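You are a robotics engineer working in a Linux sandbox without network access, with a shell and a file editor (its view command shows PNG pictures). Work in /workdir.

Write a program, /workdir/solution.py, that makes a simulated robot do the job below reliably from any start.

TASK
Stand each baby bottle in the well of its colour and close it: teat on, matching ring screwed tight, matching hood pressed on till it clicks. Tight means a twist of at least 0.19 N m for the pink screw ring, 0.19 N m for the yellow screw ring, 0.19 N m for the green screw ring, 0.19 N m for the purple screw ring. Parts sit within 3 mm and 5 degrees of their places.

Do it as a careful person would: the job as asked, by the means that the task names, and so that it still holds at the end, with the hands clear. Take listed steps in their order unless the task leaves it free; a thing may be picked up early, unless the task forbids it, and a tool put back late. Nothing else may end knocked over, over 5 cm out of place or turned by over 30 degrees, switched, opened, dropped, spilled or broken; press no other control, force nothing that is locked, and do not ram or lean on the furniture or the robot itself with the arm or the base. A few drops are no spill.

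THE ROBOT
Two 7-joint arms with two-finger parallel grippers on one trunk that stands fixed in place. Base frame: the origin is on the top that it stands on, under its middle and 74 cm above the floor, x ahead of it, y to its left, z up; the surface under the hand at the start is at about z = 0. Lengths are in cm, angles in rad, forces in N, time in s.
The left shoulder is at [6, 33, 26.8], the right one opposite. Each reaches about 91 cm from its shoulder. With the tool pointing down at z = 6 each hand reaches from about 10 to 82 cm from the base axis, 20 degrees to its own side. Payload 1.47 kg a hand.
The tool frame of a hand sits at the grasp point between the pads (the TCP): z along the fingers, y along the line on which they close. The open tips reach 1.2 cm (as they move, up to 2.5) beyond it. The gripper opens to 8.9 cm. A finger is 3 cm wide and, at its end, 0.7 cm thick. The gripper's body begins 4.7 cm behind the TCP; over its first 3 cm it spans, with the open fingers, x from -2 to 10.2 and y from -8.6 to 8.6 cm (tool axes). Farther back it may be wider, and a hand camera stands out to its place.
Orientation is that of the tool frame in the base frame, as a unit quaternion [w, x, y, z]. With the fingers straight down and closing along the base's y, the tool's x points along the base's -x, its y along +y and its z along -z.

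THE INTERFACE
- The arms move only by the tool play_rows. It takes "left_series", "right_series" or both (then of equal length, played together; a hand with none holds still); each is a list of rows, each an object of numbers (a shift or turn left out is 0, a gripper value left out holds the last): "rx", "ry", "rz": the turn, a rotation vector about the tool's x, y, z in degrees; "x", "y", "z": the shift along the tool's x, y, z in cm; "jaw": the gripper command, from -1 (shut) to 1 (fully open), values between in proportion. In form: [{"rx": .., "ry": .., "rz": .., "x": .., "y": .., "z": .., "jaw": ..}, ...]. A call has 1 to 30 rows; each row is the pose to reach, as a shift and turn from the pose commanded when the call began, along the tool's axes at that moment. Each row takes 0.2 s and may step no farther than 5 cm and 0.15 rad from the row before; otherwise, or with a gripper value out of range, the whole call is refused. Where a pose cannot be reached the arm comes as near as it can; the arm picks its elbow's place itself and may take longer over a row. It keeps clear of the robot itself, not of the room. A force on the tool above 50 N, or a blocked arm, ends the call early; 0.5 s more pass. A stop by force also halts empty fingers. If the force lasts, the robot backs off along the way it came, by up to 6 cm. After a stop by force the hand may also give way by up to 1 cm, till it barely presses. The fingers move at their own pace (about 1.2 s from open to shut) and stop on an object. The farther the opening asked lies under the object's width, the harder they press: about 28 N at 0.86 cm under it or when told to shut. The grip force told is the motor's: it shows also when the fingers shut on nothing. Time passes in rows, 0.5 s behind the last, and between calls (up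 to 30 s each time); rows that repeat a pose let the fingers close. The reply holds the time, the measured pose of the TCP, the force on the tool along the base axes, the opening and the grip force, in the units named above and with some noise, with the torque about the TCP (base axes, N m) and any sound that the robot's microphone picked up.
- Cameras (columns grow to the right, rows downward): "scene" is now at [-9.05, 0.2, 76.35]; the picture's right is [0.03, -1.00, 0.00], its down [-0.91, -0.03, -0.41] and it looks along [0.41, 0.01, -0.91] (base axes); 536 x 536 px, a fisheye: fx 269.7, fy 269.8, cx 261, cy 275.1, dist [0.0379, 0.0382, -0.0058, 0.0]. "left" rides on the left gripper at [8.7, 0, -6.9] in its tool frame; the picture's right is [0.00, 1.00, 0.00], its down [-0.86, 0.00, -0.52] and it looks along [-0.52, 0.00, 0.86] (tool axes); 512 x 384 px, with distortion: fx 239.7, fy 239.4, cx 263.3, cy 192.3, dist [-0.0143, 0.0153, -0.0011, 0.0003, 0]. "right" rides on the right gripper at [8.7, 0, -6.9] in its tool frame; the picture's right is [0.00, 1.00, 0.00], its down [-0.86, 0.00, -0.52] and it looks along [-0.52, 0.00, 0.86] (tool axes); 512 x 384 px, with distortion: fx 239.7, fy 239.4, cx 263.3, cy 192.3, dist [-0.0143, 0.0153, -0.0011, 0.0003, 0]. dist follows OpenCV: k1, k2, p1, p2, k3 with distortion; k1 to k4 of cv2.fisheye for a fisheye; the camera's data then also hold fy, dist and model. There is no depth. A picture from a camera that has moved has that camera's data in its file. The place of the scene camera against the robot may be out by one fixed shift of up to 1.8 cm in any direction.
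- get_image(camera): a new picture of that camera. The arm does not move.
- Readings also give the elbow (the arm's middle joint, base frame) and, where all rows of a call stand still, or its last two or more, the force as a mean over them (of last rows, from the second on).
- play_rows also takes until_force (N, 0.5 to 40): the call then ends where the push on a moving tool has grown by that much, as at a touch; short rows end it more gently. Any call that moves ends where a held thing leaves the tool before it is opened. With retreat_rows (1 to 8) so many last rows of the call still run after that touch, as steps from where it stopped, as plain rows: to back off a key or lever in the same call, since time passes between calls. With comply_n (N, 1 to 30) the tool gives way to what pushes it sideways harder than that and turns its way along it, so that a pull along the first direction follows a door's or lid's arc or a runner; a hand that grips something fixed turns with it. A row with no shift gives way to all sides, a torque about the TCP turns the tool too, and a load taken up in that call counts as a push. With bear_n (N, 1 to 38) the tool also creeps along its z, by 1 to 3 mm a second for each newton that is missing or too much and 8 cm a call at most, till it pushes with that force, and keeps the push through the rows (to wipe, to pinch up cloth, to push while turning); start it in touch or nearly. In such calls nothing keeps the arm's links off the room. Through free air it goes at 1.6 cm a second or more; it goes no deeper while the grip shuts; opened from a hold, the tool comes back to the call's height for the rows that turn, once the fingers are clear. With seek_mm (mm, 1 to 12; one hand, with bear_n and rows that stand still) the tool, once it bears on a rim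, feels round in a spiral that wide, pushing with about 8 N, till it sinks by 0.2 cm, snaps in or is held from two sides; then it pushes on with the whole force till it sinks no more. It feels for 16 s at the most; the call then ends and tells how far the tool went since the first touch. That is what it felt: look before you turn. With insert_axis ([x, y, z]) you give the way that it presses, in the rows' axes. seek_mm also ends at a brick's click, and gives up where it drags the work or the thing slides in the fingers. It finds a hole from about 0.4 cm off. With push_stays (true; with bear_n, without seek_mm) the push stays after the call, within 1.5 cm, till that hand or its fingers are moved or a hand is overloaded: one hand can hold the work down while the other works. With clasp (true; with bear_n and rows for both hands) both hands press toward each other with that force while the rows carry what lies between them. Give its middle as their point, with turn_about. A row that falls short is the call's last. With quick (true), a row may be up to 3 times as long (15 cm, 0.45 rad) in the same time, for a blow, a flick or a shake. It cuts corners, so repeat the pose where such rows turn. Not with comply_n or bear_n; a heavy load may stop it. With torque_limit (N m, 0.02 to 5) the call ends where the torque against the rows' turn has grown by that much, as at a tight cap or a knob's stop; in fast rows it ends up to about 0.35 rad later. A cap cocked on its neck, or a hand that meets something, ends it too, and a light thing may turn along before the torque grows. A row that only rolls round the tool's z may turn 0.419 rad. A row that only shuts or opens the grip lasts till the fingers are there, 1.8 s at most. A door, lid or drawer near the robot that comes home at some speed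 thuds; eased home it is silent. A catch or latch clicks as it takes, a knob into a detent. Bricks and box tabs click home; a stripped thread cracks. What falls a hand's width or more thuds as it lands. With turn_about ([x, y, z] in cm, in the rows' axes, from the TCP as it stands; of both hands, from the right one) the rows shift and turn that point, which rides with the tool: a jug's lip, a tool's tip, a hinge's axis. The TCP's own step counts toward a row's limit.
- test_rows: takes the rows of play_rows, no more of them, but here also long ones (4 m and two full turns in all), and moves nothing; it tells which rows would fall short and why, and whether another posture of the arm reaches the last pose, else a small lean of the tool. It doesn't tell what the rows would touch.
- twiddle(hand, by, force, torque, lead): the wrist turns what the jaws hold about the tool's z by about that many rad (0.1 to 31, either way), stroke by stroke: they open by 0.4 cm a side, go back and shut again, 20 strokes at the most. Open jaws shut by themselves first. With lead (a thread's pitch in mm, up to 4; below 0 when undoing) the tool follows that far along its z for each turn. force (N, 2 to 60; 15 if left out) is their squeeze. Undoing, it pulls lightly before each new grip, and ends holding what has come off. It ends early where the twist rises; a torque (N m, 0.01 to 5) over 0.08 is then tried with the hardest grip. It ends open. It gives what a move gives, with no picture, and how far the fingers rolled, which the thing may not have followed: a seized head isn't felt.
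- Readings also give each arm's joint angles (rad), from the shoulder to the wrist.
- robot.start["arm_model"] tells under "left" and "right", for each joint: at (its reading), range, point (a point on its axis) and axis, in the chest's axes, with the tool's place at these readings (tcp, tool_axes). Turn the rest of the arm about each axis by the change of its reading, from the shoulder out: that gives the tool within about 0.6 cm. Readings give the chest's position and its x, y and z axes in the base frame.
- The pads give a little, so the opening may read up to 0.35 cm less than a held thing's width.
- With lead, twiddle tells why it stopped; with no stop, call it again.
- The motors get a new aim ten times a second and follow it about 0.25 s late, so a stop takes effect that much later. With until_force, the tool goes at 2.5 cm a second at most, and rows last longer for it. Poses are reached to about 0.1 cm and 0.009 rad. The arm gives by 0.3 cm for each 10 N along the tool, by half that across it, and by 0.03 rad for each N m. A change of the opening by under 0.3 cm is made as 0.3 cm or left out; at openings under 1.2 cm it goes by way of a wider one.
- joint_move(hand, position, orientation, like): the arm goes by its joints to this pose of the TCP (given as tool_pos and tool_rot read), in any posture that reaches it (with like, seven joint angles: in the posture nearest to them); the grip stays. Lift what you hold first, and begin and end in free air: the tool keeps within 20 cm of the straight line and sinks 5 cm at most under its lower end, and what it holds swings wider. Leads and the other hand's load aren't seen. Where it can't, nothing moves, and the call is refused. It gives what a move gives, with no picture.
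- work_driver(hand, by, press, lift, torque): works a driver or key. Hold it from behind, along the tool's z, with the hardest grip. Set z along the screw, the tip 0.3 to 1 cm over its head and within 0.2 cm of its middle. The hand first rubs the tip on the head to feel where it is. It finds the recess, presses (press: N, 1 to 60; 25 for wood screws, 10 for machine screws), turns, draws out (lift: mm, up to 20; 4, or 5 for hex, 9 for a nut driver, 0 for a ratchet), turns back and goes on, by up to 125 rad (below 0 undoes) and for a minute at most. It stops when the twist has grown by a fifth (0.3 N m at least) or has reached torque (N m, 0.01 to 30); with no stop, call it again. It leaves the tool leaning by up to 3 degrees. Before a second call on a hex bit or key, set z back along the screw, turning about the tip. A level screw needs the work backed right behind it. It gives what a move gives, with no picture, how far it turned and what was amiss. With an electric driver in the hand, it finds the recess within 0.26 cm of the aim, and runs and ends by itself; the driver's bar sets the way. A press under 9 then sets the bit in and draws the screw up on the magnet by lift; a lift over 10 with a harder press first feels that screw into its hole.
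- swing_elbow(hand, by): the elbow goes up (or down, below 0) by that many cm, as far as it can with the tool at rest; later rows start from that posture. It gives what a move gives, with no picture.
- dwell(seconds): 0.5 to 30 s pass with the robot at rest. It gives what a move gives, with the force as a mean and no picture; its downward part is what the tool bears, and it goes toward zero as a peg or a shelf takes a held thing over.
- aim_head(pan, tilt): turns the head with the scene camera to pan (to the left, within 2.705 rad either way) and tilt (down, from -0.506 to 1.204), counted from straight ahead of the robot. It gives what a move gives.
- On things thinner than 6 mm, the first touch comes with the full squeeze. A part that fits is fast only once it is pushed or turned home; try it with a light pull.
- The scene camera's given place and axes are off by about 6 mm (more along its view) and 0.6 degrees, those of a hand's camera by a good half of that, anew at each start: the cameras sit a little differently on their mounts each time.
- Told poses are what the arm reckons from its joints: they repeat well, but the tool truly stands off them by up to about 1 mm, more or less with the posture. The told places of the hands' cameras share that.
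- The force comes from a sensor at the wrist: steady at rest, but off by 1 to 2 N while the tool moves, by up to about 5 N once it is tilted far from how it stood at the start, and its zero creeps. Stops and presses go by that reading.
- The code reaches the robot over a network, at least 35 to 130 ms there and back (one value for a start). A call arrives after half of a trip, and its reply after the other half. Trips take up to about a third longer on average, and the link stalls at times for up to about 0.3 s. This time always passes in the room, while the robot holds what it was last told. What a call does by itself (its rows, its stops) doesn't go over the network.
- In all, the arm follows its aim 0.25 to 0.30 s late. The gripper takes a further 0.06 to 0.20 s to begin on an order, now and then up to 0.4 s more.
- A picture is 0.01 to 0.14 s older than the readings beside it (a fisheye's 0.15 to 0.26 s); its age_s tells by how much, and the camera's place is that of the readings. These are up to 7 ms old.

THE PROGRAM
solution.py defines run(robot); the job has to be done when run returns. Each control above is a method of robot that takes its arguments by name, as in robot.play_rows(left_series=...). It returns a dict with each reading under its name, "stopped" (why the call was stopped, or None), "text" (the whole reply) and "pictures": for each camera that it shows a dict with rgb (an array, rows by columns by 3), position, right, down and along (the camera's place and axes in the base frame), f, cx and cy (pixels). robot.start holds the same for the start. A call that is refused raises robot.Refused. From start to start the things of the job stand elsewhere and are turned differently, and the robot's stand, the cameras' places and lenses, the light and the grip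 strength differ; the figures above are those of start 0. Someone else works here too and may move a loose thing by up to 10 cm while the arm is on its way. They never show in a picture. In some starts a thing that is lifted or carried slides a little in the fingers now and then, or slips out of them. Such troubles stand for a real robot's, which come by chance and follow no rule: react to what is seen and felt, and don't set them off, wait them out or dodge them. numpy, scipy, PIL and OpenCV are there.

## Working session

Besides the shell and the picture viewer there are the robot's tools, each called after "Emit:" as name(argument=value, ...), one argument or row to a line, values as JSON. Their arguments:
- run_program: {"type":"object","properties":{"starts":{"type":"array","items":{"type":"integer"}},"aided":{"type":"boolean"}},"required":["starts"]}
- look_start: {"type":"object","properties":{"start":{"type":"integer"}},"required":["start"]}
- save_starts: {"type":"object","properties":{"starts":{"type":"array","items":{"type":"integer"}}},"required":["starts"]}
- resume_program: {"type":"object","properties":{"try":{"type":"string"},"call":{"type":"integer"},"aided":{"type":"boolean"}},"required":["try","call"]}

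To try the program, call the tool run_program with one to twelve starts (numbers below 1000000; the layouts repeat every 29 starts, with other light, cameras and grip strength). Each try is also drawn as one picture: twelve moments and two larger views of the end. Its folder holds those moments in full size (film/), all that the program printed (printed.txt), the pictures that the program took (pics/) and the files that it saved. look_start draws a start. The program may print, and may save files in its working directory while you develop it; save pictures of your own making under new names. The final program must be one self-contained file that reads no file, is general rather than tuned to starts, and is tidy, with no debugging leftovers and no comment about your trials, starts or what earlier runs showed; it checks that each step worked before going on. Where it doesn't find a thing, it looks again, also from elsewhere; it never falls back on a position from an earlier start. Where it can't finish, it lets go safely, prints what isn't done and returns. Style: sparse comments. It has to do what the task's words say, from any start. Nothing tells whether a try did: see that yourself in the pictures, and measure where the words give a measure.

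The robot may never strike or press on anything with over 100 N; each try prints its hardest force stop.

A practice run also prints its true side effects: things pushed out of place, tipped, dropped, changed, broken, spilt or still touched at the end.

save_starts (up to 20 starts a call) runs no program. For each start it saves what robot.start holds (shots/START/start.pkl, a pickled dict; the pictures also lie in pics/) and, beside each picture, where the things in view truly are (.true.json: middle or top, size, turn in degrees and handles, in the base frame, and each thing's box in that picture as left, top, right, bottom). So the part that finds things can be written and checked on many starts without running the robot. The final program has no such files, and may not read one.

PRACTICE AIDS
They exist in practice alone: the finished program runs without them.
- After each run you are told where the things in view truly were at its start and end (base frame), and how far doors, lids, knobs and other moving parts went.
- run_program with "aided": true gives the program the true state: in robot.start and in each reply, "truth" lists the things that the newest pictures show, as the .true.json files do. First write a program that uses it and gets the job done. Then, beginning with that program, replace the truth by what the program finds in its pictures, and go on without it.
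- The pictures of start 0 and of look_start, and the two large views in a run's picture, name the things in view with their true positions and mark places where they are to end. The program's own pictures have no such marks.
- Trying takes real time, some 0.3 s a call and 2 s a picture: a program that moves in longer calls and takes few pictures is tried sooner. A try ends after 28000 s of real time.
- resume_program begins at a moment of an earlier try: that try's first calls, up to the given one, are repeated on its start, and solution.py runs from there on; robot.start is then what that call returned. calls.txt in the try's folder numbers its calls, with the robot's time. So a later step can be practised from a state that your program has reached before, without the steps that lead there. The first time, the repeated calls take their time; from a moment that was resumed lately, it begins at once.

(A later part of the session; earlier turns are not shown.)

Emit:
run_program(
  starts=[1,12,14,18,2,3,5,20],
  aided=true,
)

```text
start 1: the program ran to its end; ended at 1418 s after 803 calls; force stops 0; side effects: none; picture: runs/040_start1/film.png
truly, at the start (base frame, cm): pink baby bottle middle [11.1, -10.6, 5.8], turned 98.0 degrees; yellow baby bottle middle [42.2, 45.2, 5.8], turned 25.0 degrees; bottle teat middle [33.7, 23.3, 2.2], turned -136.0 degrees; green baby bottle middle [17.0, 1.1, 5.8], turned -21.0 degrees; bottle teat middle [33.5, -41.6, 2.2], turned 81.0 degrees; purple baby bottle middle [32.6, 34.2, 5.8], turned -133.0 degrees; bottle teat middle [9.7, 15.7, 2.2], turned 38.0 degrees; pink screw ring middle [9.7, -19.6, 0.9], turned 75.0 degrees; pink bottle hood middle [41.1, 10.0, 2.3], turned -151.0 degrees; yellow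 screw ring middle [36.7, -12.8, 0.9], turned 175.0 degrees; yellow bottle hood middle [28.6, 56.8, 2.3], turned -163.0 degrees; green screw ring middle [42.5, 24.1, 0.9], turned -41.0 degrees; green bottle hood middle [46.9, -21.3, 2.3], turned -86.0 degrees; purple screw ring middle [25.4, 44.7, 0.9], turned -178.0 degrees; purple bottle hood middle [35.2, 0.2, 2.3], turned -167.0 degrees; leaflet middle [59.3, 9.3, 13.3], turned -94.0 degrees
truly, at the end (base frame, cm): pink baby bottle middle [25.1, 23.2, 6.6], turned -57.0 degrees; yellow baby bottle middle [25.1, 14.4, 6.6], turned -170.0 degrees; green baby bottle middle [25.1, 5.5, 6.6], turned -13.0 degrees; purple baby bottle middle [25.1, -3.3, 6.6], turned 41.0 degrees; bottle teat middle [25.2, 5.5, 14.1], turned -70.0 degrees; pink screw ring middle [25.1, 23.2, 12.2], turned 174.0 degrees; pink bottle hood middle [25.1, 23.2, 14.8], turned -155.0 degrees; yellow screw ring middle [25.1, 14.4, 12.1], turned -101.0 degrees; yellow bottle hood middle [25.1, 14.4, 14.8], turned 105.0 degrees; green screw ring middle [25.1, 5.5, 12.1], turned -1.0 degrees; green bottle hood middle [25.1, 5.5, 14.8], turned -34.0 degrees; purple screw ring middle [25.1, -3.3, 12.1], turned 138.0 degrees; purple bottle hood middle [25.1, -3.3, 14.8], turned -175.0 degrees; leaflet middle [59.3, 9.3, 13.3], turned -94.0 degrees
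Setback: the green bottle did not get there: None
Setback: the teat did not get there: None
Setback: the pink ring did not get there: None
Setback: the pink hood did not get there: None
pink: done
yellow: done
green: done
purple: done

start 12: the program ran to its end; ended at 1622 s after 872 calls; force stops 0; side effects: none; picture: runs/040_start12/film.png
truly, at the start (base frame, cm): pink baby bottle middle [43.9, -10.2, 5.8], turned -138.0 degrees; bottle teat middle [24.8, 43.4, 2.2], turned 91.0 degrees; yellow baby bottle middle [48.0, 28.8, 5.8], turned 179.0 degrees; bottle teat middle [51.8, -34.7, 2.2], turned -155.0 degrees; green baby bottle middle [33.3, -33.7, 5.8], turned -154.0 degrees; bottle teat middle [19.5, -38.6, 2.2], turned 114.0 degrees; purple baby bottle middle [42.5, 3.9, 5.8], turned 76.0 degrees; bottle teat middle [13.7, 14.6, 2.2], turned -169.0 degrees; pink screw ring middle [28.3, -24.9, 0.9], turned -101.0 degrees; pink bottle hood middle [37.9, 15.7, 2.3], turned 169.0 degrees; yellow screw ring middle [33.8, -1.5, 0.9], turned -177.0 degrees; yellow bottle hood middle [34.6, 27.9, 2.3], turned 103.0 degrees; green screw ring middle [34.5, 6.7, 0.9], turned 96.0 degrees; green bottle hood middle [43.1, -46.5, 2.3], turned -10.0 degrees; purple screw ring middle [16.4, 23.5, 0.9], turned -69.0 degrees; purple bottle hood middle [41.8, -22.8, 2.3], turned 163.0 degrees
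truly, at the end (base frame, cm): pink baby bottle middle [25.1, 13.2, 6.6], turned -76.0 degrees; yellow baby bottle middle [25.1, 4.5, 6.6], turned 13.0 degrees; green baby bottle middle [25.1, -4.3, 6.6], turned 134.0 degrees; purple baby bottle middle [25.0, -13.2, 6.6], turned -54.0 degrees; pink screw ring middle [25.1, 13.2, 12.1], turned -27.0 degrees; pink bottle hood middle [25.1, 13.2, 14.8], turned 126.0 degrees; yellow screw ring middle [25.1, 4.5, 12.1], turned -92.0 degrees; yellow bottle hood middle [25.1, 4.5, 14.8], turned 59.0 degrees; green screw ring middle [25.1, -4.3, 12.2], turned 167.0 degrees; green bottle hood middle [25.1, -4.3, 14.8], turned 67.0 degrees; purple screw ring middle [25.0, -13.2, 12.2], turned -43.0 degrees; purple bottle hood middle [25.0, -13.2, 14.8], turned -173.0 degrees
Setback: the pink bottle did not get there: None
Setback: the pink bottle is not where it was
Setback: the teat did not get there: None
Setback: the pink ring did not get there: None
Setback: the purple hood did not get there: None
pink: done
yellow: done
green: done
purple: done

start 14: the program ran to its end; ended at 1479 s after 862 calls; force stops 0; side effects: none; picture: runs/040_start14/film.png
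truly, at the start (base frame, cm): pink baby bottle middle [46.2, -12.8, 5.8], turned -83.0 degrees; bottle teat middle [39.5, 40.9, 2.2], turned -178.0 degrees; yellow baby bottle middle [19.6, 35.7, 5.8], turned -140.0 degrees; bottle teat middle [8.1, -9.9, 2.2], turned 71.0 degrees; green baby bottle middle [17.6, -6.2, 5.8], turned -145.0 degrees; bottle teat middle [6.0, -18.1, 2.2], turned -2.0 degrees; purple baby bottle middle [35.2, -9.0, 5.8], turned -80.0 degrees; bottle teat middle [34.3, -31.1, 2.2], turned 122.0 degrees; pink screw ring middle [44.2, -34.2, 0.9], turned 164.0 degrees; pink bottle hood middle [35.1, 13.2, 2.3], turned -51.0 degrees; yellow screw ring middle [34.4, -42.9, 0.9], turned 94.0 degrees; yellow bottle hood middle [38.2, 29.4, 2.3], turned 71.0 degrees; green screw ring middle [32.7, 3.4, 0.9], turned -90.0 degrees; green bottle hood middle [24.2, -39.0, 2.3], turned 99.0 degrees; purple screw ring middle [30.1, 41.0, 0.9], turned 85.0 degrees; purple bottle hood middle [35.2, -20.9, 2.3], turned 169.0 degrees
truly, at the end (base frame, cm): pink baby bottle middle [25.1, 13.1, 6.6], turned 158.0 degrees; yellow baby bottle middle [25.1, 4.5, 6.6], turned 31.0 degrees; green baby bottle middle [24.9, -4.5, 6.6], turned -43.0 degrees; bottle teat middle [25.0, -4.5, 14.1], turned -156.0 degrees; purple baby bottle middle [25.0, -13.3, 6.6], turned 140.0 degrees; pink screw ring middle [25.1, 13.1, 12.2], turned 21.0 degrees; pink bottle hood middle [25.1, 13.1, 14.8], turned -4.0 degrees; yellow screw ring middle [25.1, 4.5, 12.2], turned -111.0 degrees; yellow bottle hood middle [25.1, 4.5, 14.8], turned 25.0 degrees; green screw ring middle [24.9, -4.5, 12.1], turned -76.0 degrees; green bottle hood middle [24.9, -4.5, 14.8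], turned 174.0 degrees; purple screw ring middle [25.0, -13.3, 12.1], turned 44.0 degrees; purple bottle hood middle [25.0, -13.3, 14.8], turned -155.0 degrees
Setback: the green bottle did not get there: None
Setback: the teat did not get there: None
Setback: the green ring did not get there: None
Setback: the pink hood did not get there: None
pink: done
yellow: done
green: done
purple: done

start 18: the program ran to its end; ended at 1915 s after 1120 calls; force stops 0; side effects: none; picture: runs/040_start18/film.png
truly, at the start (base frame, cm): pink baby bottle middle [44.8, -5.7, 5.8], turned -159.0 degrees; bottle teat middle [44.6, 31.2, 2.2], turned 102.0 degrees; bottle teat middle [15.7, 7.2, 2.2], turned 160.0 degrees; green baby bottle middle [27.0, -12.2, 5.8], turned -151.0 degrees; bottle teat middle [32.0, -2.6, 2.2], turned -14.0 degrees; purple baby bottle middle [42.5, 46.6, 5.8], turned -170.0 degrees; bottle teat middle [46.3, 16.9, 2.2], turned 82.0 degrees; pink screw ring middle [43.5, 6.7, 0.9], turned 53.0 degrees; pink bottle hood middle [33.1, 38.6, 2.3], turned 87.0 degrees; yellow screw ring middle [17.0, -20.3, 0.9], turned 40.0 degrees; yellow bottle hood middle [31.3, 50.9, 2.3], turned -65.0 degrees; green screw ring middle [34.6, 16.3, 0.9], turned 165.0 degrees; green bottle hood middle [38.8, -19.5, 2.3], turned -115.0 degrees; purple bottle hood middle [36.5, 27.4, 2.3], turned 17.0 degrees; leaflet middle [62.3, 13.0, 13.3], turned -84.0 degrees
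truly, at the end (base frame, cm): pink baby bottle middle [25.1, 33.2, 6.6], turned -163.0 degrees; yellow baby bottle middle [25.1, 24.3, 6.6], turned -136.0 degrees; green baby bottle middle [25.1, 15.5, 6.6], turned 75.0 degrees; purple baby bottle middle [25.1, 6.8, 6.6], turned 39.0 degrees; pink screw ring middle [25.1, 33.2, 12.1], turned 142.0 degrees; pink bottle hood middle [25.1, 33.2, 14.8], turned 93.0 degrees; yellow screw ring middle [25.1, 24.3, 12.1], turned 45.0 degrees; yellow bottle hood middle [25.1, 24.3, 14.8], turned -102.0 degrees; green screw ring middle [25.1, 15.5, 12.1], turned -134.0 degrees; green bottle hood middle [25.1, 15.5, 14.8], turned -73.0 degrees; purple screw ring middle [25.1, 6.8, 12.2], turned 66.0 degrees; purple bottle hood middle [25.1, 6.8, 14.8], turned -26.0 degrees; leaflet middle [62.3, 13.0, 13.3], turned -84.0 degrees
Setback: the purple bottle did not get there: None
Setback: the teat did not get there: None
Setback: the green ring did not get there: None
Setback: the pink hood did not get there: None
Setback: the yellow hood does not click
pink: done
yellow: done
green: done
purple: done

start 2: the program ran to its end; ended at 1325 s after 756 calls; force stops 0; side effects: none; picture: runs/040_start2/film.png
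truly, at the start (base frame, cm): pink baby bottle middle [36.4, -1.8, 5.8], turned 78.0 degrees; bottle teat middle [40.4, 33.5, 2.2], turned 78.0 degrees; yellow baby bottle middle [50.0, 41.3, 5.8], turned -80.0 degrees; bottle teat middle [47.2, -31.1, 2.2], turned 9.0 degrees; green baby bottle middle [41.6, -18.7, 5.8], turned -105.0 degrees; bottle teat middle [17.7, -0.2, 2.2], turned -152.0 degrees; purple baby bottle middle [38.8, 7.3, 5.8], turned -126.0 degrees; bottle teat middle [39.9, 16.8, 2.2], turned 14.0 degrees; pink screw ring middle [38.4, -51.5, 0.9], turned 161.0 degrees; pink bottle hood middle [17.9, 8.5, 2.3], turned 41.0 degrees; yellow screw ring middle [16.0, -23.4, 0.9], turned 48.0 degrees; yellow bottle hood middle [32.3, 38.7, 2.3], turned -65.0 degrees; green screw ring middle [4.5, 20.2, 0.9], turned 120.0 degrees; green bottle hood middle [20.3, -45.1, 2.3], turned 161.0 degrees; purple screw ring middle [18.2, 28.8, 0.9], turned -62.0 degrees; purple bottle hood middle [40.5, -10.7, 2.3], turned -93.0 degrees
truly, at the end (base frame, cm): pink baby bottle middle [25.1, 13.3, 6.6], turned -49.0 degrees; yellow baby bottle middle [25.1, 4.5, 6.6], turned 72.0 degrees; bottle teat middle [25.1, -4.5, 14.1], turned -64.0 degrees; green baby bottle middle [25.1, -4.5, 6.6], turned 125.0 degrees; bottle teat middle [19.1, -5.9, 1.3], turned 95.0 degrees; purple baby bottle middle [25.0, -13.3, 6.6], turned -136.0 degrees; pink screw ring middle [25.1, 13.3, 12.1], turned -55.0 degrees; pink bottle hood middle [25.1, 13.3, 14.8], turned 23.0 degrees; yellow screw ring middle [25.1, 4.5, 12.1], turned 70.0 degrees; yellow bottle hood middle [25.1, 4.5, 14.8], turned -125.0 degrees; green screw ring middle [25.1, -4.5, 12.1], turned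 157.0 degrees; green bottle hood middle [25.1, -4.5, 14.8], turned -114.0 degrees; purple screw ring middle [18.2, 28.8, 0.9], turned -62.0 degrees; purple bottle hood middle [40.5, -10.7, 2.3], turned -93.0 degrees; leaflet middle [62.2, -4.6, 13.3], turned -93.0 degrees
Setback: the green bottle did not get there: None
Setback: the teat did not get there: None
Setback: the teat is out of reach
Setback: the teat is out of reach
Setback: the right hand fell short
Setback: the green ring did not get there: None
Setback: the teat is out of reach
Setback: the teat is out of reach
Setback: the teat is out of reach
pink: done
yellow: done
green: done
purple: not done: teat on, ring screwed tight, hood clicked on

start 3: the program ran to its end; ended at 1333 s after 732 calls; force stops 0; side effects: none; picture: runs/040_start3/film.png
truly, at the start (base frame, cm): pink baby bottle middle [33.8, -26.0, 5.8], turned -39.0 degrees; bottle teat middle [29.8, 28.8, 2.2], turned -146.0 degrees; yellow baby bottle middle [32.2, 16.5, 5.8], turned -81.0 degrees; bottle teat middle [8.5, -22.8, 2.2], turned 177.0 degrees; green baby bottle middle [35.9, -48.3, 5.8], turned -153.0 degrees; bottle teat middle [36.4, -36.8, 2.2], turned -138.0 degrees; purple baby bottle middle [45.9, -5.4, 5.8], turned -97.0 degrees; bottle teat middle [37.0, 8.1, 2.2], turned 4.0 degrees; pink screw ring middle [54.8, -27.5, 0.9], turned 114.0 degrees; pink bottle hood middle [6.9, 20.5, 2.3], turned 26.0 degrees; yellow screw ring middle [10.2, -14.5, 0.9], turned -32.0 degrees; yellow bottle hood middle [45.6, 31.9, 2.3], turned 34.0 degrees; green screw ring middle [37.5, 0.4, 0.9], turned -25.0 degrees; green bottle hood middle [27.7, -36.2, 2.3], turned 24.0 degrees; purple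 screw ring middle [22.1, 32.2, 0.9], turned -81.0 degrees; purple bottle hood middle [39.0, -14.0, 2.3], turned -72.0 degrees
truly, at the end (base frame, cm): pink baby bottle middle [24.9, 13.2, 6.6], turned 6.0 degrees; yellow baby bottle middle [25.1, 4.5, 6.6], turned 121.0 degrees; green baby bottle middle [25.1, -4.4, 6.6], turned 154.0 degrees; purple baby bottle middle [25.1, -13.2, 6.6], turned 149.0 degrees; pink screw ring middle [24.9, 13.2, 12.1], turned -147.0 degrees; pink bottle hood middle [24.9, 13.2, 14.8], turned 65.0 degrees; yellow screw ring middle [25.1, 4.5, 12.2], turned 15.0 degrees; yellow bottle hood middle [25.1, 4.5, 14.8], turned -15.0 degrees; green screw ring middle [25.1, -4.4, 12.1], turned 25.0 degrees; green bottle hood middle [25.1, -4.4, 14.8], turned 93.0 degrees; purple screw ring middle [25.1, -13.2, 12.1], turned -55.0 degrees; purple bottle hood middle [25.1, -13.2, 14.8], turned -115.0 degrees
Setback: the pink bottle did not get there: None
Setback: the teat did not get there: None
Setback: the pink ring did not get there: None
Setback: the purple hood did not get there: None
pink: done
yellow: done
green: done
purple: done

start 5: the program ran to its end; ended at 1339 s after 737 calls; force stops 0; side effects: none; picture: runs/040_start5/film.png
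truly, at the start (base frame, cm): pink baby bottle middle [42.5, -11.0, 5.8], turned 154.0 degrees; bottle teat middle [35.5, 0.7, 2.2], turned -25.0 degrees; yellow baby bottle middle [16.0, 26.0, 5.8], turned 92.0 degrees; bottle teat middle [24.9, -21.9, 2.2], turned 179.0 degrees; green baby bottle middle [55.6, -28.6, 5.8], turned 91.0 degrees; bottle teat middle [28.7, -47.2, 2.2], turned 21.0 degrees; purple baby bottle middle [40.1, 24.1, 5.8], turned 11.0 degrees; bottle teat middle [32.0, 20.1, 2.2], turned 169.0 degrees; pink screw ring middle [42.3, -33.4, 0.9], turned 126.0 degrees; pink bottle hood middle [43.8, 4.6, 2.3], turned 90.0 degrees; yellow screw ring middle [19.4, -34.7, 0.9], turned 8.0 degrees; yellow bottle hood middle [34.6, 36.5, 2.3], turned 13.0 degrees; green screw ring middle [8.7, -13.1, 0.9], turned 127.0 degrees; green bottle hood middle [30.0, -35.6, 2.3], turned -104.0 degrees; purple screw ring middle [17.9, 36.0, 0.9], turned -112.0 degrees; purple bottle hood middle [33.9, -20.3, 2.3], turned -159.0 degrees
truly, at the end (base frame, cm): pink baby bottle middle [25.1, 13.1, 6.6], turned 17.0 degrees; yellow baby bottle middle [25.0, 4.4, 6.6], turned -62.0 degrees; bottle teat middle [25.1, -4.4, 14.1], turned 69.0 degrees; green baby bottle middle [25.1, -4.3, 6.6], turned -20.0 degrees; bottle teat middle [25.0, -13.1, 14.1], turned -16.0 degrees; purple baby bottle middle [25.1, -13.1, 6.6], turned -156.0 degrees; pink screw ring middle [25.1, 13.1, 12.1], turned -147.0 degrees; pink bottle hood middle [25.1, 13.1, 14.8], turned 76.0 degrees; yellow screw ring middle [25.0, 4.4, 12.1], turned 153.0 degrees; yellow bottle hood middle [25.0, 4.4, 14.8], turned -110.0 degrees; green screw ring middle [25.1, -4.3, 12.1],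 turned 155.0 degrees; green bottle hood middle [25.1, -4.3, 14.8], turned -45.0 degrees; purple screw ring middle [25.1, -13.1, 12.1], turned -137.0 degrees; purple bottle hood middle [25.1, -13.1, 14.8], turned -135.0 degrees
Setback: the pink bottle did not get there: None
Setback: the teat did not get there: None
Setback: the pink ring did not get there: None
Setback: the yellow hood did not get there: None
pink: done
yellow: done
green: done
purple: done

start 20: the program ran to its end; ended at 1472 s after 799 calls; force stops 0; side effects: none; picture: runs/040_start20/film.png
truly, at the start (base frame, cm): pink baby bottle middle [35.0, 15.0, 5.8], turned -102.0 degrees; yellow baby bottle middle [29.3, 42.0, 5.8], turned 130.0 degrees; bottle teat middle [32.4, -1.1, 2.2], turned 8.0 degrees; green baby bottle middle [39.9, 4.5, 5.8], turned 112.0 degrees; bottle teat middle [14.8, -15.7, 2.2], turned -58.0 degrees; purple baby bottle middle [41.7, 45.1, 5.8], turned -82.0 degrees; bottle teat middle [15.0, 19.9, 2.2], turned -86.0 degrees; pink screw ring middle [32.6, -12.8, 0.9], turned -49.0 degrees; yellow screw ring middle [29.2, -26.8, 0.9], turned -25.0 degrees; yellow bottle hood middle [43.7, 59.3, 2.3], turned 120.0 degrees; green screw ring middle [34.4, 27.9, 0.9], turned 102.0 degrees; green bottle hood middle [41.2, -26.0, 2.3], turned 111.0 degrees; purple bottle hood middle [43.1, 27.0, 2.3], turned -92.0 degrees; leaflet middle [62.9, 14.5, 13.3], turned -95.0 degrees
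truly, at the end (base frame, cm): pink baby bottle middle [25.1, 33.3, 6.6], turned 158.0 degrees; yellow baby bottle middle [25.1, 24.4, 6.6], turned -52.0 degrees; bottle teat middle [25.2, 15.4, 14.1], turned 166.0 degrees; green baby bottle middle [25.1, 15.5, 6.6], turned -18.0 degrees; purple baby bottle middle [25.1, 6.6, 6.6], turned 75.0 degrees; pink screw ring middle [25.1, 33.3, 12.1], turned 62.0 degrees; pink bottle hood middle [25.1, 33.3, 14.8], turned -12.0 degrees; yellow screw ring middle [25.1, 24.4, 12.1], turned 94.0 degrees; yellow bottle hood middle [25.1, 24.4, 14.8], turned 61.0 degrees; green screw ring middle [25.1, 15.5, 12.1], turned -14.0 degrees; green bottle hood middle [25.1, 15.5, 14.8], turned 169.0 degrees; purple screw ring middle [25.1, 6.6, 12.1], turned 29.0 degrees; purple bottle hood middle [25.1, 6.6, 14.8], turned -144.0 degrees
Setback: the green bottle did not get there: None
Setback: the green bottle is not where it was
Setback: the teat did not get there: None
Setback: the yellow hood did not get there: None
Setback: the green ring did not get there: None
pink: done
yellow: done
green: done
purple: done
```

```bash
cd /workdir && grep -n -E "DROP|SETBACK|NUDGE|NEIGHBOUR|found teat|pick teat|stand up|MISSED|TOUCHED|RELAY" runs/040_start2/notes.txt | cut -c1-220 | head -60; cat src/5_plan.py
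```

```text
12:[44] found teat [17.5  0.   0. ] [0. 0. 1.] 4.62
17:[44] found teat [40.  16.5  0. ] [0. 0. 1.] 3.49
24:[44] found teat [ 47.5 -31.    0. ] [0. 0. 1.] 1.37
25:[44] found teat [40.5 33.5  0. ] [0. 0. 1.] 1.18
68:[97] DROP green bottle  [ 33.49 -11.58   5.97]
69:[99] SETBACK the green bottle did not get there: None 
105:[158] pick teat [0. 0. 1.] left lean 0.00 fold 0 cost 0.33
110:[166] pick teat [0. 0. 1.] left lean 0.00 fold 0 cost 0.00
124:[185] pick teat [0. 0. 1.] left lean 0.00 fold 0 cost 0.00
138:[205] pick teat [0. 0. 1.] left lean 8.00 fold 0 cost 3.35
145:[215] DROP teat  [17.7  -0.24  5.95]
146:[217] SETBACK the teat did not get there: None 
148:[233] found teat [18.59  1.13  2.2 ] [-0.1   0.91 -0.41] 0.54
152:[236] pick teat [0. 0. 1.] right lean 0.00 fold 0 cost 0.00
170:[264] NEIGHBOUR AWAY pink hood
176:[276] NUDGE teat [18.59  1.13  2.2 ] right [17.87  7.49  3.85] [-0.  -7.5  0. ] 12.00 3.52
178:[296] found teat [18.92 -4.17  2.2 ] [-0.08  0.91 -0.41] 0.89
181:[300] NUDGE teat [18.92 -4.17  2.2 ] left [18.22 -7.22  3.85] [0.  7.5 0. ] 12.00 5.45
183:[324] found teat [18.01 -0.04  2.2 ] [ 0.59 -0.69 -0.41] 0.61
185:[324] SETBACK the teat is out of reach 
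187:[342] found teat [18.   -0.03  2.2 ] [ 0.6  -0.69 -0.41] 0.74
190:[342] SETBACK the teat is out of reach 
192:[356] found teat [18.64 -2.51  2.2 ] [ 0.11  0.91 -0.41] 0.85
196:[359] NUDGE teat [18.64 -2.51  2.2 ] right [18.37 -5.57  3.85] [0.  7.5 0. ] 12.00 6.46
198:[379] found teat [18.72 -1.55  2.2 ] [ 0.11  0.91 -0.41] 0.60
201:[383] NUDGE teat [18.72 -1.55  2.2 ] right [18.01  3.67  3.42] [-0.  -7.5  0. ] -36.00 9.18
202:[386] SETBACK the right hand fell short 
204:[402] found teat [18.28 -7.75  2.2 ] [ 0.4   0.82 -0.41] 0.70
268:[524] DROP green ring  [10.23 13.37 17.47]
269:[526] SETBACK the green ring did not get there: None 
273:[542] found teat [18.31 -7.76  2.2 ] [ 0.4   0.82 -0.41] 0.72
304:[585] SETBACK the teat is out of reach 
309:[617] found teat [18.28 -7.74  2.2 ] [ 0.42  0.81 -0.41] 0.70
312:[617] SETBACK the teat is out of reach 
317:[648] found teat [18.25 -7.69  2.2 ] [ 0.45  0.79 -0.41] 0.71
320:[648] SETBACK the teat is out of reach 
324:[662] found teat [18.29 -7.73  2.2 ] [ 0.43  0.8  -0.41] 0.69


# ---------------------------------------------------------------- choosing how to hold the hand

@dataclass(frozen=True)
class Grip:
    tips: float       # height of the fingertips above the foot
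    opening: float
    closing: float
    held: tuple       # the opening read while the part is held
    passes_at: float  # height that the foot keeps on the way to its place
    aims_at: float    # its height for the last look
    rests_at: float   # its height when it has been set down there
    leeway: float     # how much higher it may come to rest
    slides: float     # how far it may slide in the fingers before it needs a new grip
    push: float
    leans: tuple


LEANS = (0, 8, -8, 16, -16, 22, -24, 27, -32, -40)
GRIPS = {
    "bottle": Grip(7.0, 7.2, 0.0, (4.7, 5.7), 6.0, 4.4, WELL_FLOOR, 0.8, 2.0, 9.0, (0, 8, -8, 16, -16, 22, 28, 35)),
    "teat": Grip(0.9, 5.8, 2.4, (2.45, 3.8), 14.0, 13.1, 11.9, 0.13, 0.2, 2.5, LEANS),
    "ring": Grip(0.3, 7.0, 0.0, (5.1, 5.9), 17.5, 17.0, 11.85, 0.3, 0.2, 4.0, LEANS),
    "hood": Grip(1.9, 7.0, 0.0, (4.4, 5.9), 17.5, 17.0, 13.0, 0.3, 0.3, 4.0, LEANS),
}
LAID = ("bottle", "teat")  # these only have to be set in place
HOVER = 21.0


def hold_point(kind, lean):
    """Where an upright part's foot lies in the tool frame, so that the pads' low corner keeps its height."""
    grip = GRIPS[kind]
    crossing = np.array([1.3 * lean, 0, reach(np.mean(grip.held))])
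    height = grip.tips + (1.5 - abs(crossing[0])) * abs(np.sin(lean))
    return crossing - height * UP @ pointing_down(0, lean)


@dataclass
class Stance:
    arm: Arm
    place: np.ndarray
    frame: np.ndarray
    lean: float
    fold: int
    cost: float
    above: np.ndarray
    joints: np.ndarray

    @property
    def roll(self):
        """The last joint's angle, counted about the tool's z."""
        return self.joints[6] * np.sign(self.arm.chain.axes[6] @ self.arm.chain.tool[:, 2])


@dataclass
class Grasp:
    """A part in a hand, with its foot and axis in the tool frame."""
    arm: Arm
    part: Part
    foot: np.ndarray
    axis: np.ndarray

    @property
    def lean(self):
        """The hand's lean at which the part is upright."""
        return np.arctan2(-self.axis[0], -self.axis[2])

    @property
    def holds(self):
        narrow, wide = GRIPS[self.part.kind].held
        return narrow < self.arm.width < wide

    @property
    def pose(self):
        return Part(self.part.kind, self.part.colour, self.arm.place + self.arm.frame @ self.foot, self.arm.frame @ self.axis)

    def upright_at(self, foot, spin=0.0):
        """The hand's pose that stands the part there."""
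        across = self.arm.frame[:, 1]
        frame = pointing_down(np.arctan2(across[0], -across[1]) + spin, self.lean)
        return foot - frame @ self.foot, frame


def robot_distance(points, arms):
    """Distance to the robot's fixed parts: the arms' bases and the camera's pole."""
    gaps = [post_distance(points, np.zeros(2), 5.5, 7.0), post_distance(points, np.zeros(2), 4.0, 80.0)]
    gaps += [post_distance(points, arm.chain.base, 6.4, 33.0) for arm in arms]
    return reduce(np.minimum, gaps)


def nearness(gap, tight, roomy):
    """A cost that is nothing at a roomy gap, 6 at a tight one and barred below it."""
    return np.where(gap < tight, np.inf, 6 * ramp(gap, roomy, tight) ** 2)


def stances(arm, arms, room, places, frames, leans, width, hover, between=()):
    """Which poses the arm can come down to from the hover height, cheapest first.

    The parts `between` the fingers only have to keep clear of the rest of the hand.
    """
    shape = hand_shape(width)
    hands = places[:, None] + shape @ frames.swapaxes(1, 2)
    cost = nearness(room.distance(hands, between).min(1), 0.2, 2.0) + nearness(hands[..., 2].min(1), 0.1, 0.2)
    cost += nearness(robot_distance(hands, arms).min(1), -0.3, 2.0) + np.abs(leans) / 0.2
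    other = next(other for other in arms if other is not arm)
    cost += 4 * ramp(post_distance(hands, other.chain.base, 6.4, 45).min(1), 11, 4)
    for part in between:
        cost += nearness(part.distance(hands[:, shape[:, 2] < -4]).min(1), 0.2, 0.8)
    index = np.argsort(cost)[:min(np.isfinite(cost).sum(), 150)]
    if not len(index):
        return []
    index, folds = (a.ravel() for a in np.meshgrid(index, range(len(Chain.FOLDS))))
    places, frames = places[index], frames[index]
    above = np.c_[places[:, :2], np.maximum(places[:, 2] + 3, hover)]
    joints, reached = arm.chain.solve(places, frames, folds)
    joints_above, reached_above = arm.chain.solve(above, frames, folds, joints)
    cost = cost[index] + 4.0 * (folds > 0) + ramp(np.abs(joints[:, 6]), 1.8, 3.0) + ramp(joints[:, 3], 2.9, 3.1)
    cost += ((np.linalg.norm(places - arm.chain.base, axis=1) - 40) / 30) ** 2 + 0.3 * (arm.parked is not None)
    cost[~(reached & reached_above) | (np.abs(joints_above - joints).max(1) > 2)] = np.inf
    for place, frame in arm.dead_ends:
        cost += 6 * (np.linalg.norm((places - place)[:, :2], axis=1) < 8) * (np.linalg.norm(frames - frame, axis=(1, 2)) < 1.2)
    for posture, tcp in ((joints, places), (joints_above, above)):
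        upper, fore, wrist = arm.chain.links(posture)
        limbs = np.concatenate([upper[:, 3:], fore, wrist], 1)
        cost += nearness(np.minimum(robot_distance(limbs, arms), room.distance(limbs)).min(1) - 4.5, -1.0, 2.0) / 2
        cost += ramp(post_distance(limbs, other.chain.base, 0, 45).min(1), 24, 12) / 2
        gap = np.linalg.norm(((upper - tcp[:, None]) @ frames)[:, :, None] - shape[::7], axis=-1).min((1, 2))
        cost += nearness(gap - 6.0, -0.5, 2.0) / 2
    return [Stance(arm, places[i], frames[i], leans[index[i]], folds[i], cost[i], above[i], joints_above[i])
            for i in np.argsort(cost) if np.isfinite(cost[i])]


def stances_round(arm, arms, room, foot, holds, width, hover, between=()):
    """Stances at any yaw round a foot; holds maps each lean to where the foot lies in the tool frame."""
    yaws, leans = (a.ravel() for a in np.meshgrid(np.radians(np.arange(0, 360, 10)), list(holds)))
    frames = np.array([pointing_down(yaw, lean) for yaw, lean in zip(yaws, leans)])
    places = foot - np.array([frame @ holds[lean] for frame, lean in zip(frames, leans)])
    return stances(arm, arms, room, places, frames, leans, width, hover, between)


def set_downs(kind, foot, axis, headlong):
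    """The best ways to put down a fallen part that lies so in the tool frame.

    Each is (cost, lean, the point on the table under the part, in the tool frame). A part that is left a little
    askew comes upright by itself, also from a short way above the table. A hood on its head is first laid on its side,
    and a bottle that can't be turned upright in this grip is laid down again.
    """
    part, hand, ways = Part(kind, None, foot, axis), hand_shape(GRIPS[kind].opening), []
    shell = part.shell()
    for lean in np.radians(range(-84, 61, 2)):
        up = UP @ pointing_down(0, lean)
        floor = min((shell @ up).min(), (hand @ up).min() - (0.2 if kind == "bottle" else 0.6))
        gap, tilt = (shell @ up).min() - floor, np.arccos(np.clip(axis @ up, -1, 1))
        if kind == "bottle":
            cost = 20 * max(tilt - 0.04, 0) if tilt < 0.15 else 14.0 if abs(tilt - np.pi / 2) < 0.04 else np.inf
        else:
            cost = 20 * max(abs(tilt - 1.48) - 0.04 if headlong and kind == "hood" else tilt - 0.2, 0)
        if gap < (0.3 if kind == "bottle" else 3.2) and cost < np.inf:
            ways.append((cost + 0.5 * gap + 3 * ramp(-lean, 1.0, 1.5), lean, part.middle + up * (floor - part.middle @ up)))
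    return sorted(ways, key=lambda way: way[0] + abs(way[1]) / 0.2)[:6]


def righting_stances(arm, arms, room, part, point):
    """(cost, stance) to take a fallen part at this point so that a turn about the line of the fingers stands it up."""
    grip, rated = GRIPS[part.kind], []
    floor = grip.rests_at + 0.7 if part.perched else 0.3
    for lean in np.radians(range(-63, 40, 7)):
        ahead = np.clip(lean, -1, 1)
        depth = (point[2] - floor - (1.5 - abs(ahead)) * abs(np.sin(lean))) / np.cos(lean)
        pinch = np.array([ahead, 0, reach(grip.opening - 1.8) - min(depth, 1.4)])
        for yaws in [np.radians(range(0, 360, 15))] if part.headlong else bearing(part.axis) + np.array([[0], [np.pi]]):
            frames = np.array([pointing_down(yaw, lean) for yaw in yaws])
            places = point - frames @ pinch
            ways = set_downs(part.kind, (part.foot - places[0]) @ frames[0], part.axis @ frames[0], part.headlong)
            for cost, put_lean, _ in ways[:1]:
                picks = stances(arm, arms, room, places, frames, 0 * yaws + lean, grip.opening, HOVER, [part])
                rated += [(pick.cost + cost + abs(put_lean) / 0.2 + 8 * bool(pick.fold), pick) for pick in picks]
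    return rated


def righting_choices(arms, room, part):
    """A fallen part is taken by its waist; a bottle farther down if need be."""
    for height in (WAIST[part.kind], 5.5, 2.5)[:3 if part.kind == "bottle" else 1]:
        rated = [entry for arm in arms for entry in righting_stances(arm, arms, room, part, part.foot + part.axis * height)]
        if rated:
            return sorted(rated, key=lambda entry: entry[0])
    return []


def nudges(arms, room, part):
    """(stance, stroke) for shut fingertips to push a cornered part towards open ground, best first."""
    rest, rated = Room([other for other in room.parts if other is not part], room.wells, room.card), []
    tips = {lean: np.array([0, 0, reach(0)]) for lean in np.radians((0, 12, -12, 24, -24, -36))}

    def gap(points):
        return min(rest.distance(points).min(), robot_distance(points, arms).min())

    for way in circle(24):
        gaps = [gap(part.shell() + way * step) for step in (0, 2, 4, 6)]
        behind = np.r_[part.middle[:2], 1.4] - way * np.arange(2.0, 12.0, 0.3)[:, None]
        start = behind[np.argmax(part.distance(behind) > 2.2)]
        if min(gaps) > min(gaps[0], 0.5) - 0.4 and (part.shell() + 6 * way)[:, 0].min() > TABLE_EDGE:
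            for stance in [s for arm in arms for s in stances_round(arm, arms, room, start, tips, 0.0, HOVER)[:20]]:
                hand = stance.place + hand_shape(0.0) @ stance.frame.T
                if min(gap(hand + way * step) for step in (2, 4, 6, 7.5)) > 0.3:
                    rated.append((stance.cost - 3 * min(gaps[-1], 4) + 2 * way[0] * np.sign(start[0] - 35), stance, 7.5 * way))
    return [entry[1:] for entry in sorted(rated, key=lambda entry: entry[0])]


def varied(choices, count):
    """The first few stances that differ clearly from each other."""
    kept = []
    for stance in choices:
        if all(stance.arm is not k.arm or stance.fold != k.fold or np.linalg.norm(stance.frame - k.frame) > 0.13 * len(kept) ** 0.5
               for k in kept):
            kept.append(stance)
            if len(kept) == count:
                break
    return kept


def descent(stance):
    return [(place, stance.frame) for place in np.linspace(stance.above, stance.place, 6)[1:]]


def dense(poses, step):
    """The way through the poses in rows of at most this step."""
    places, frames = np.array([p for p, _ in poses]), Rotation.from_matrix([f for _, f in poses])
    lengths = np.maximum(np.linalg.norm(np.diff(places, axis=0), axis=1) / step, (frames[:-1].inv() * frames[1:]).magnitude() / 0.12)
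    marks = np.r_[0, np.cumsum(lengths + 1e-6)]
    at = np.linspace(0, marks[-1], int(marks[-1]) + 2)[1:]
    return list(zip(np.array([np.interp(at, marks, c) for c in places.T]).T, Slerp(marks, frames)(at).as_matrix()))
```

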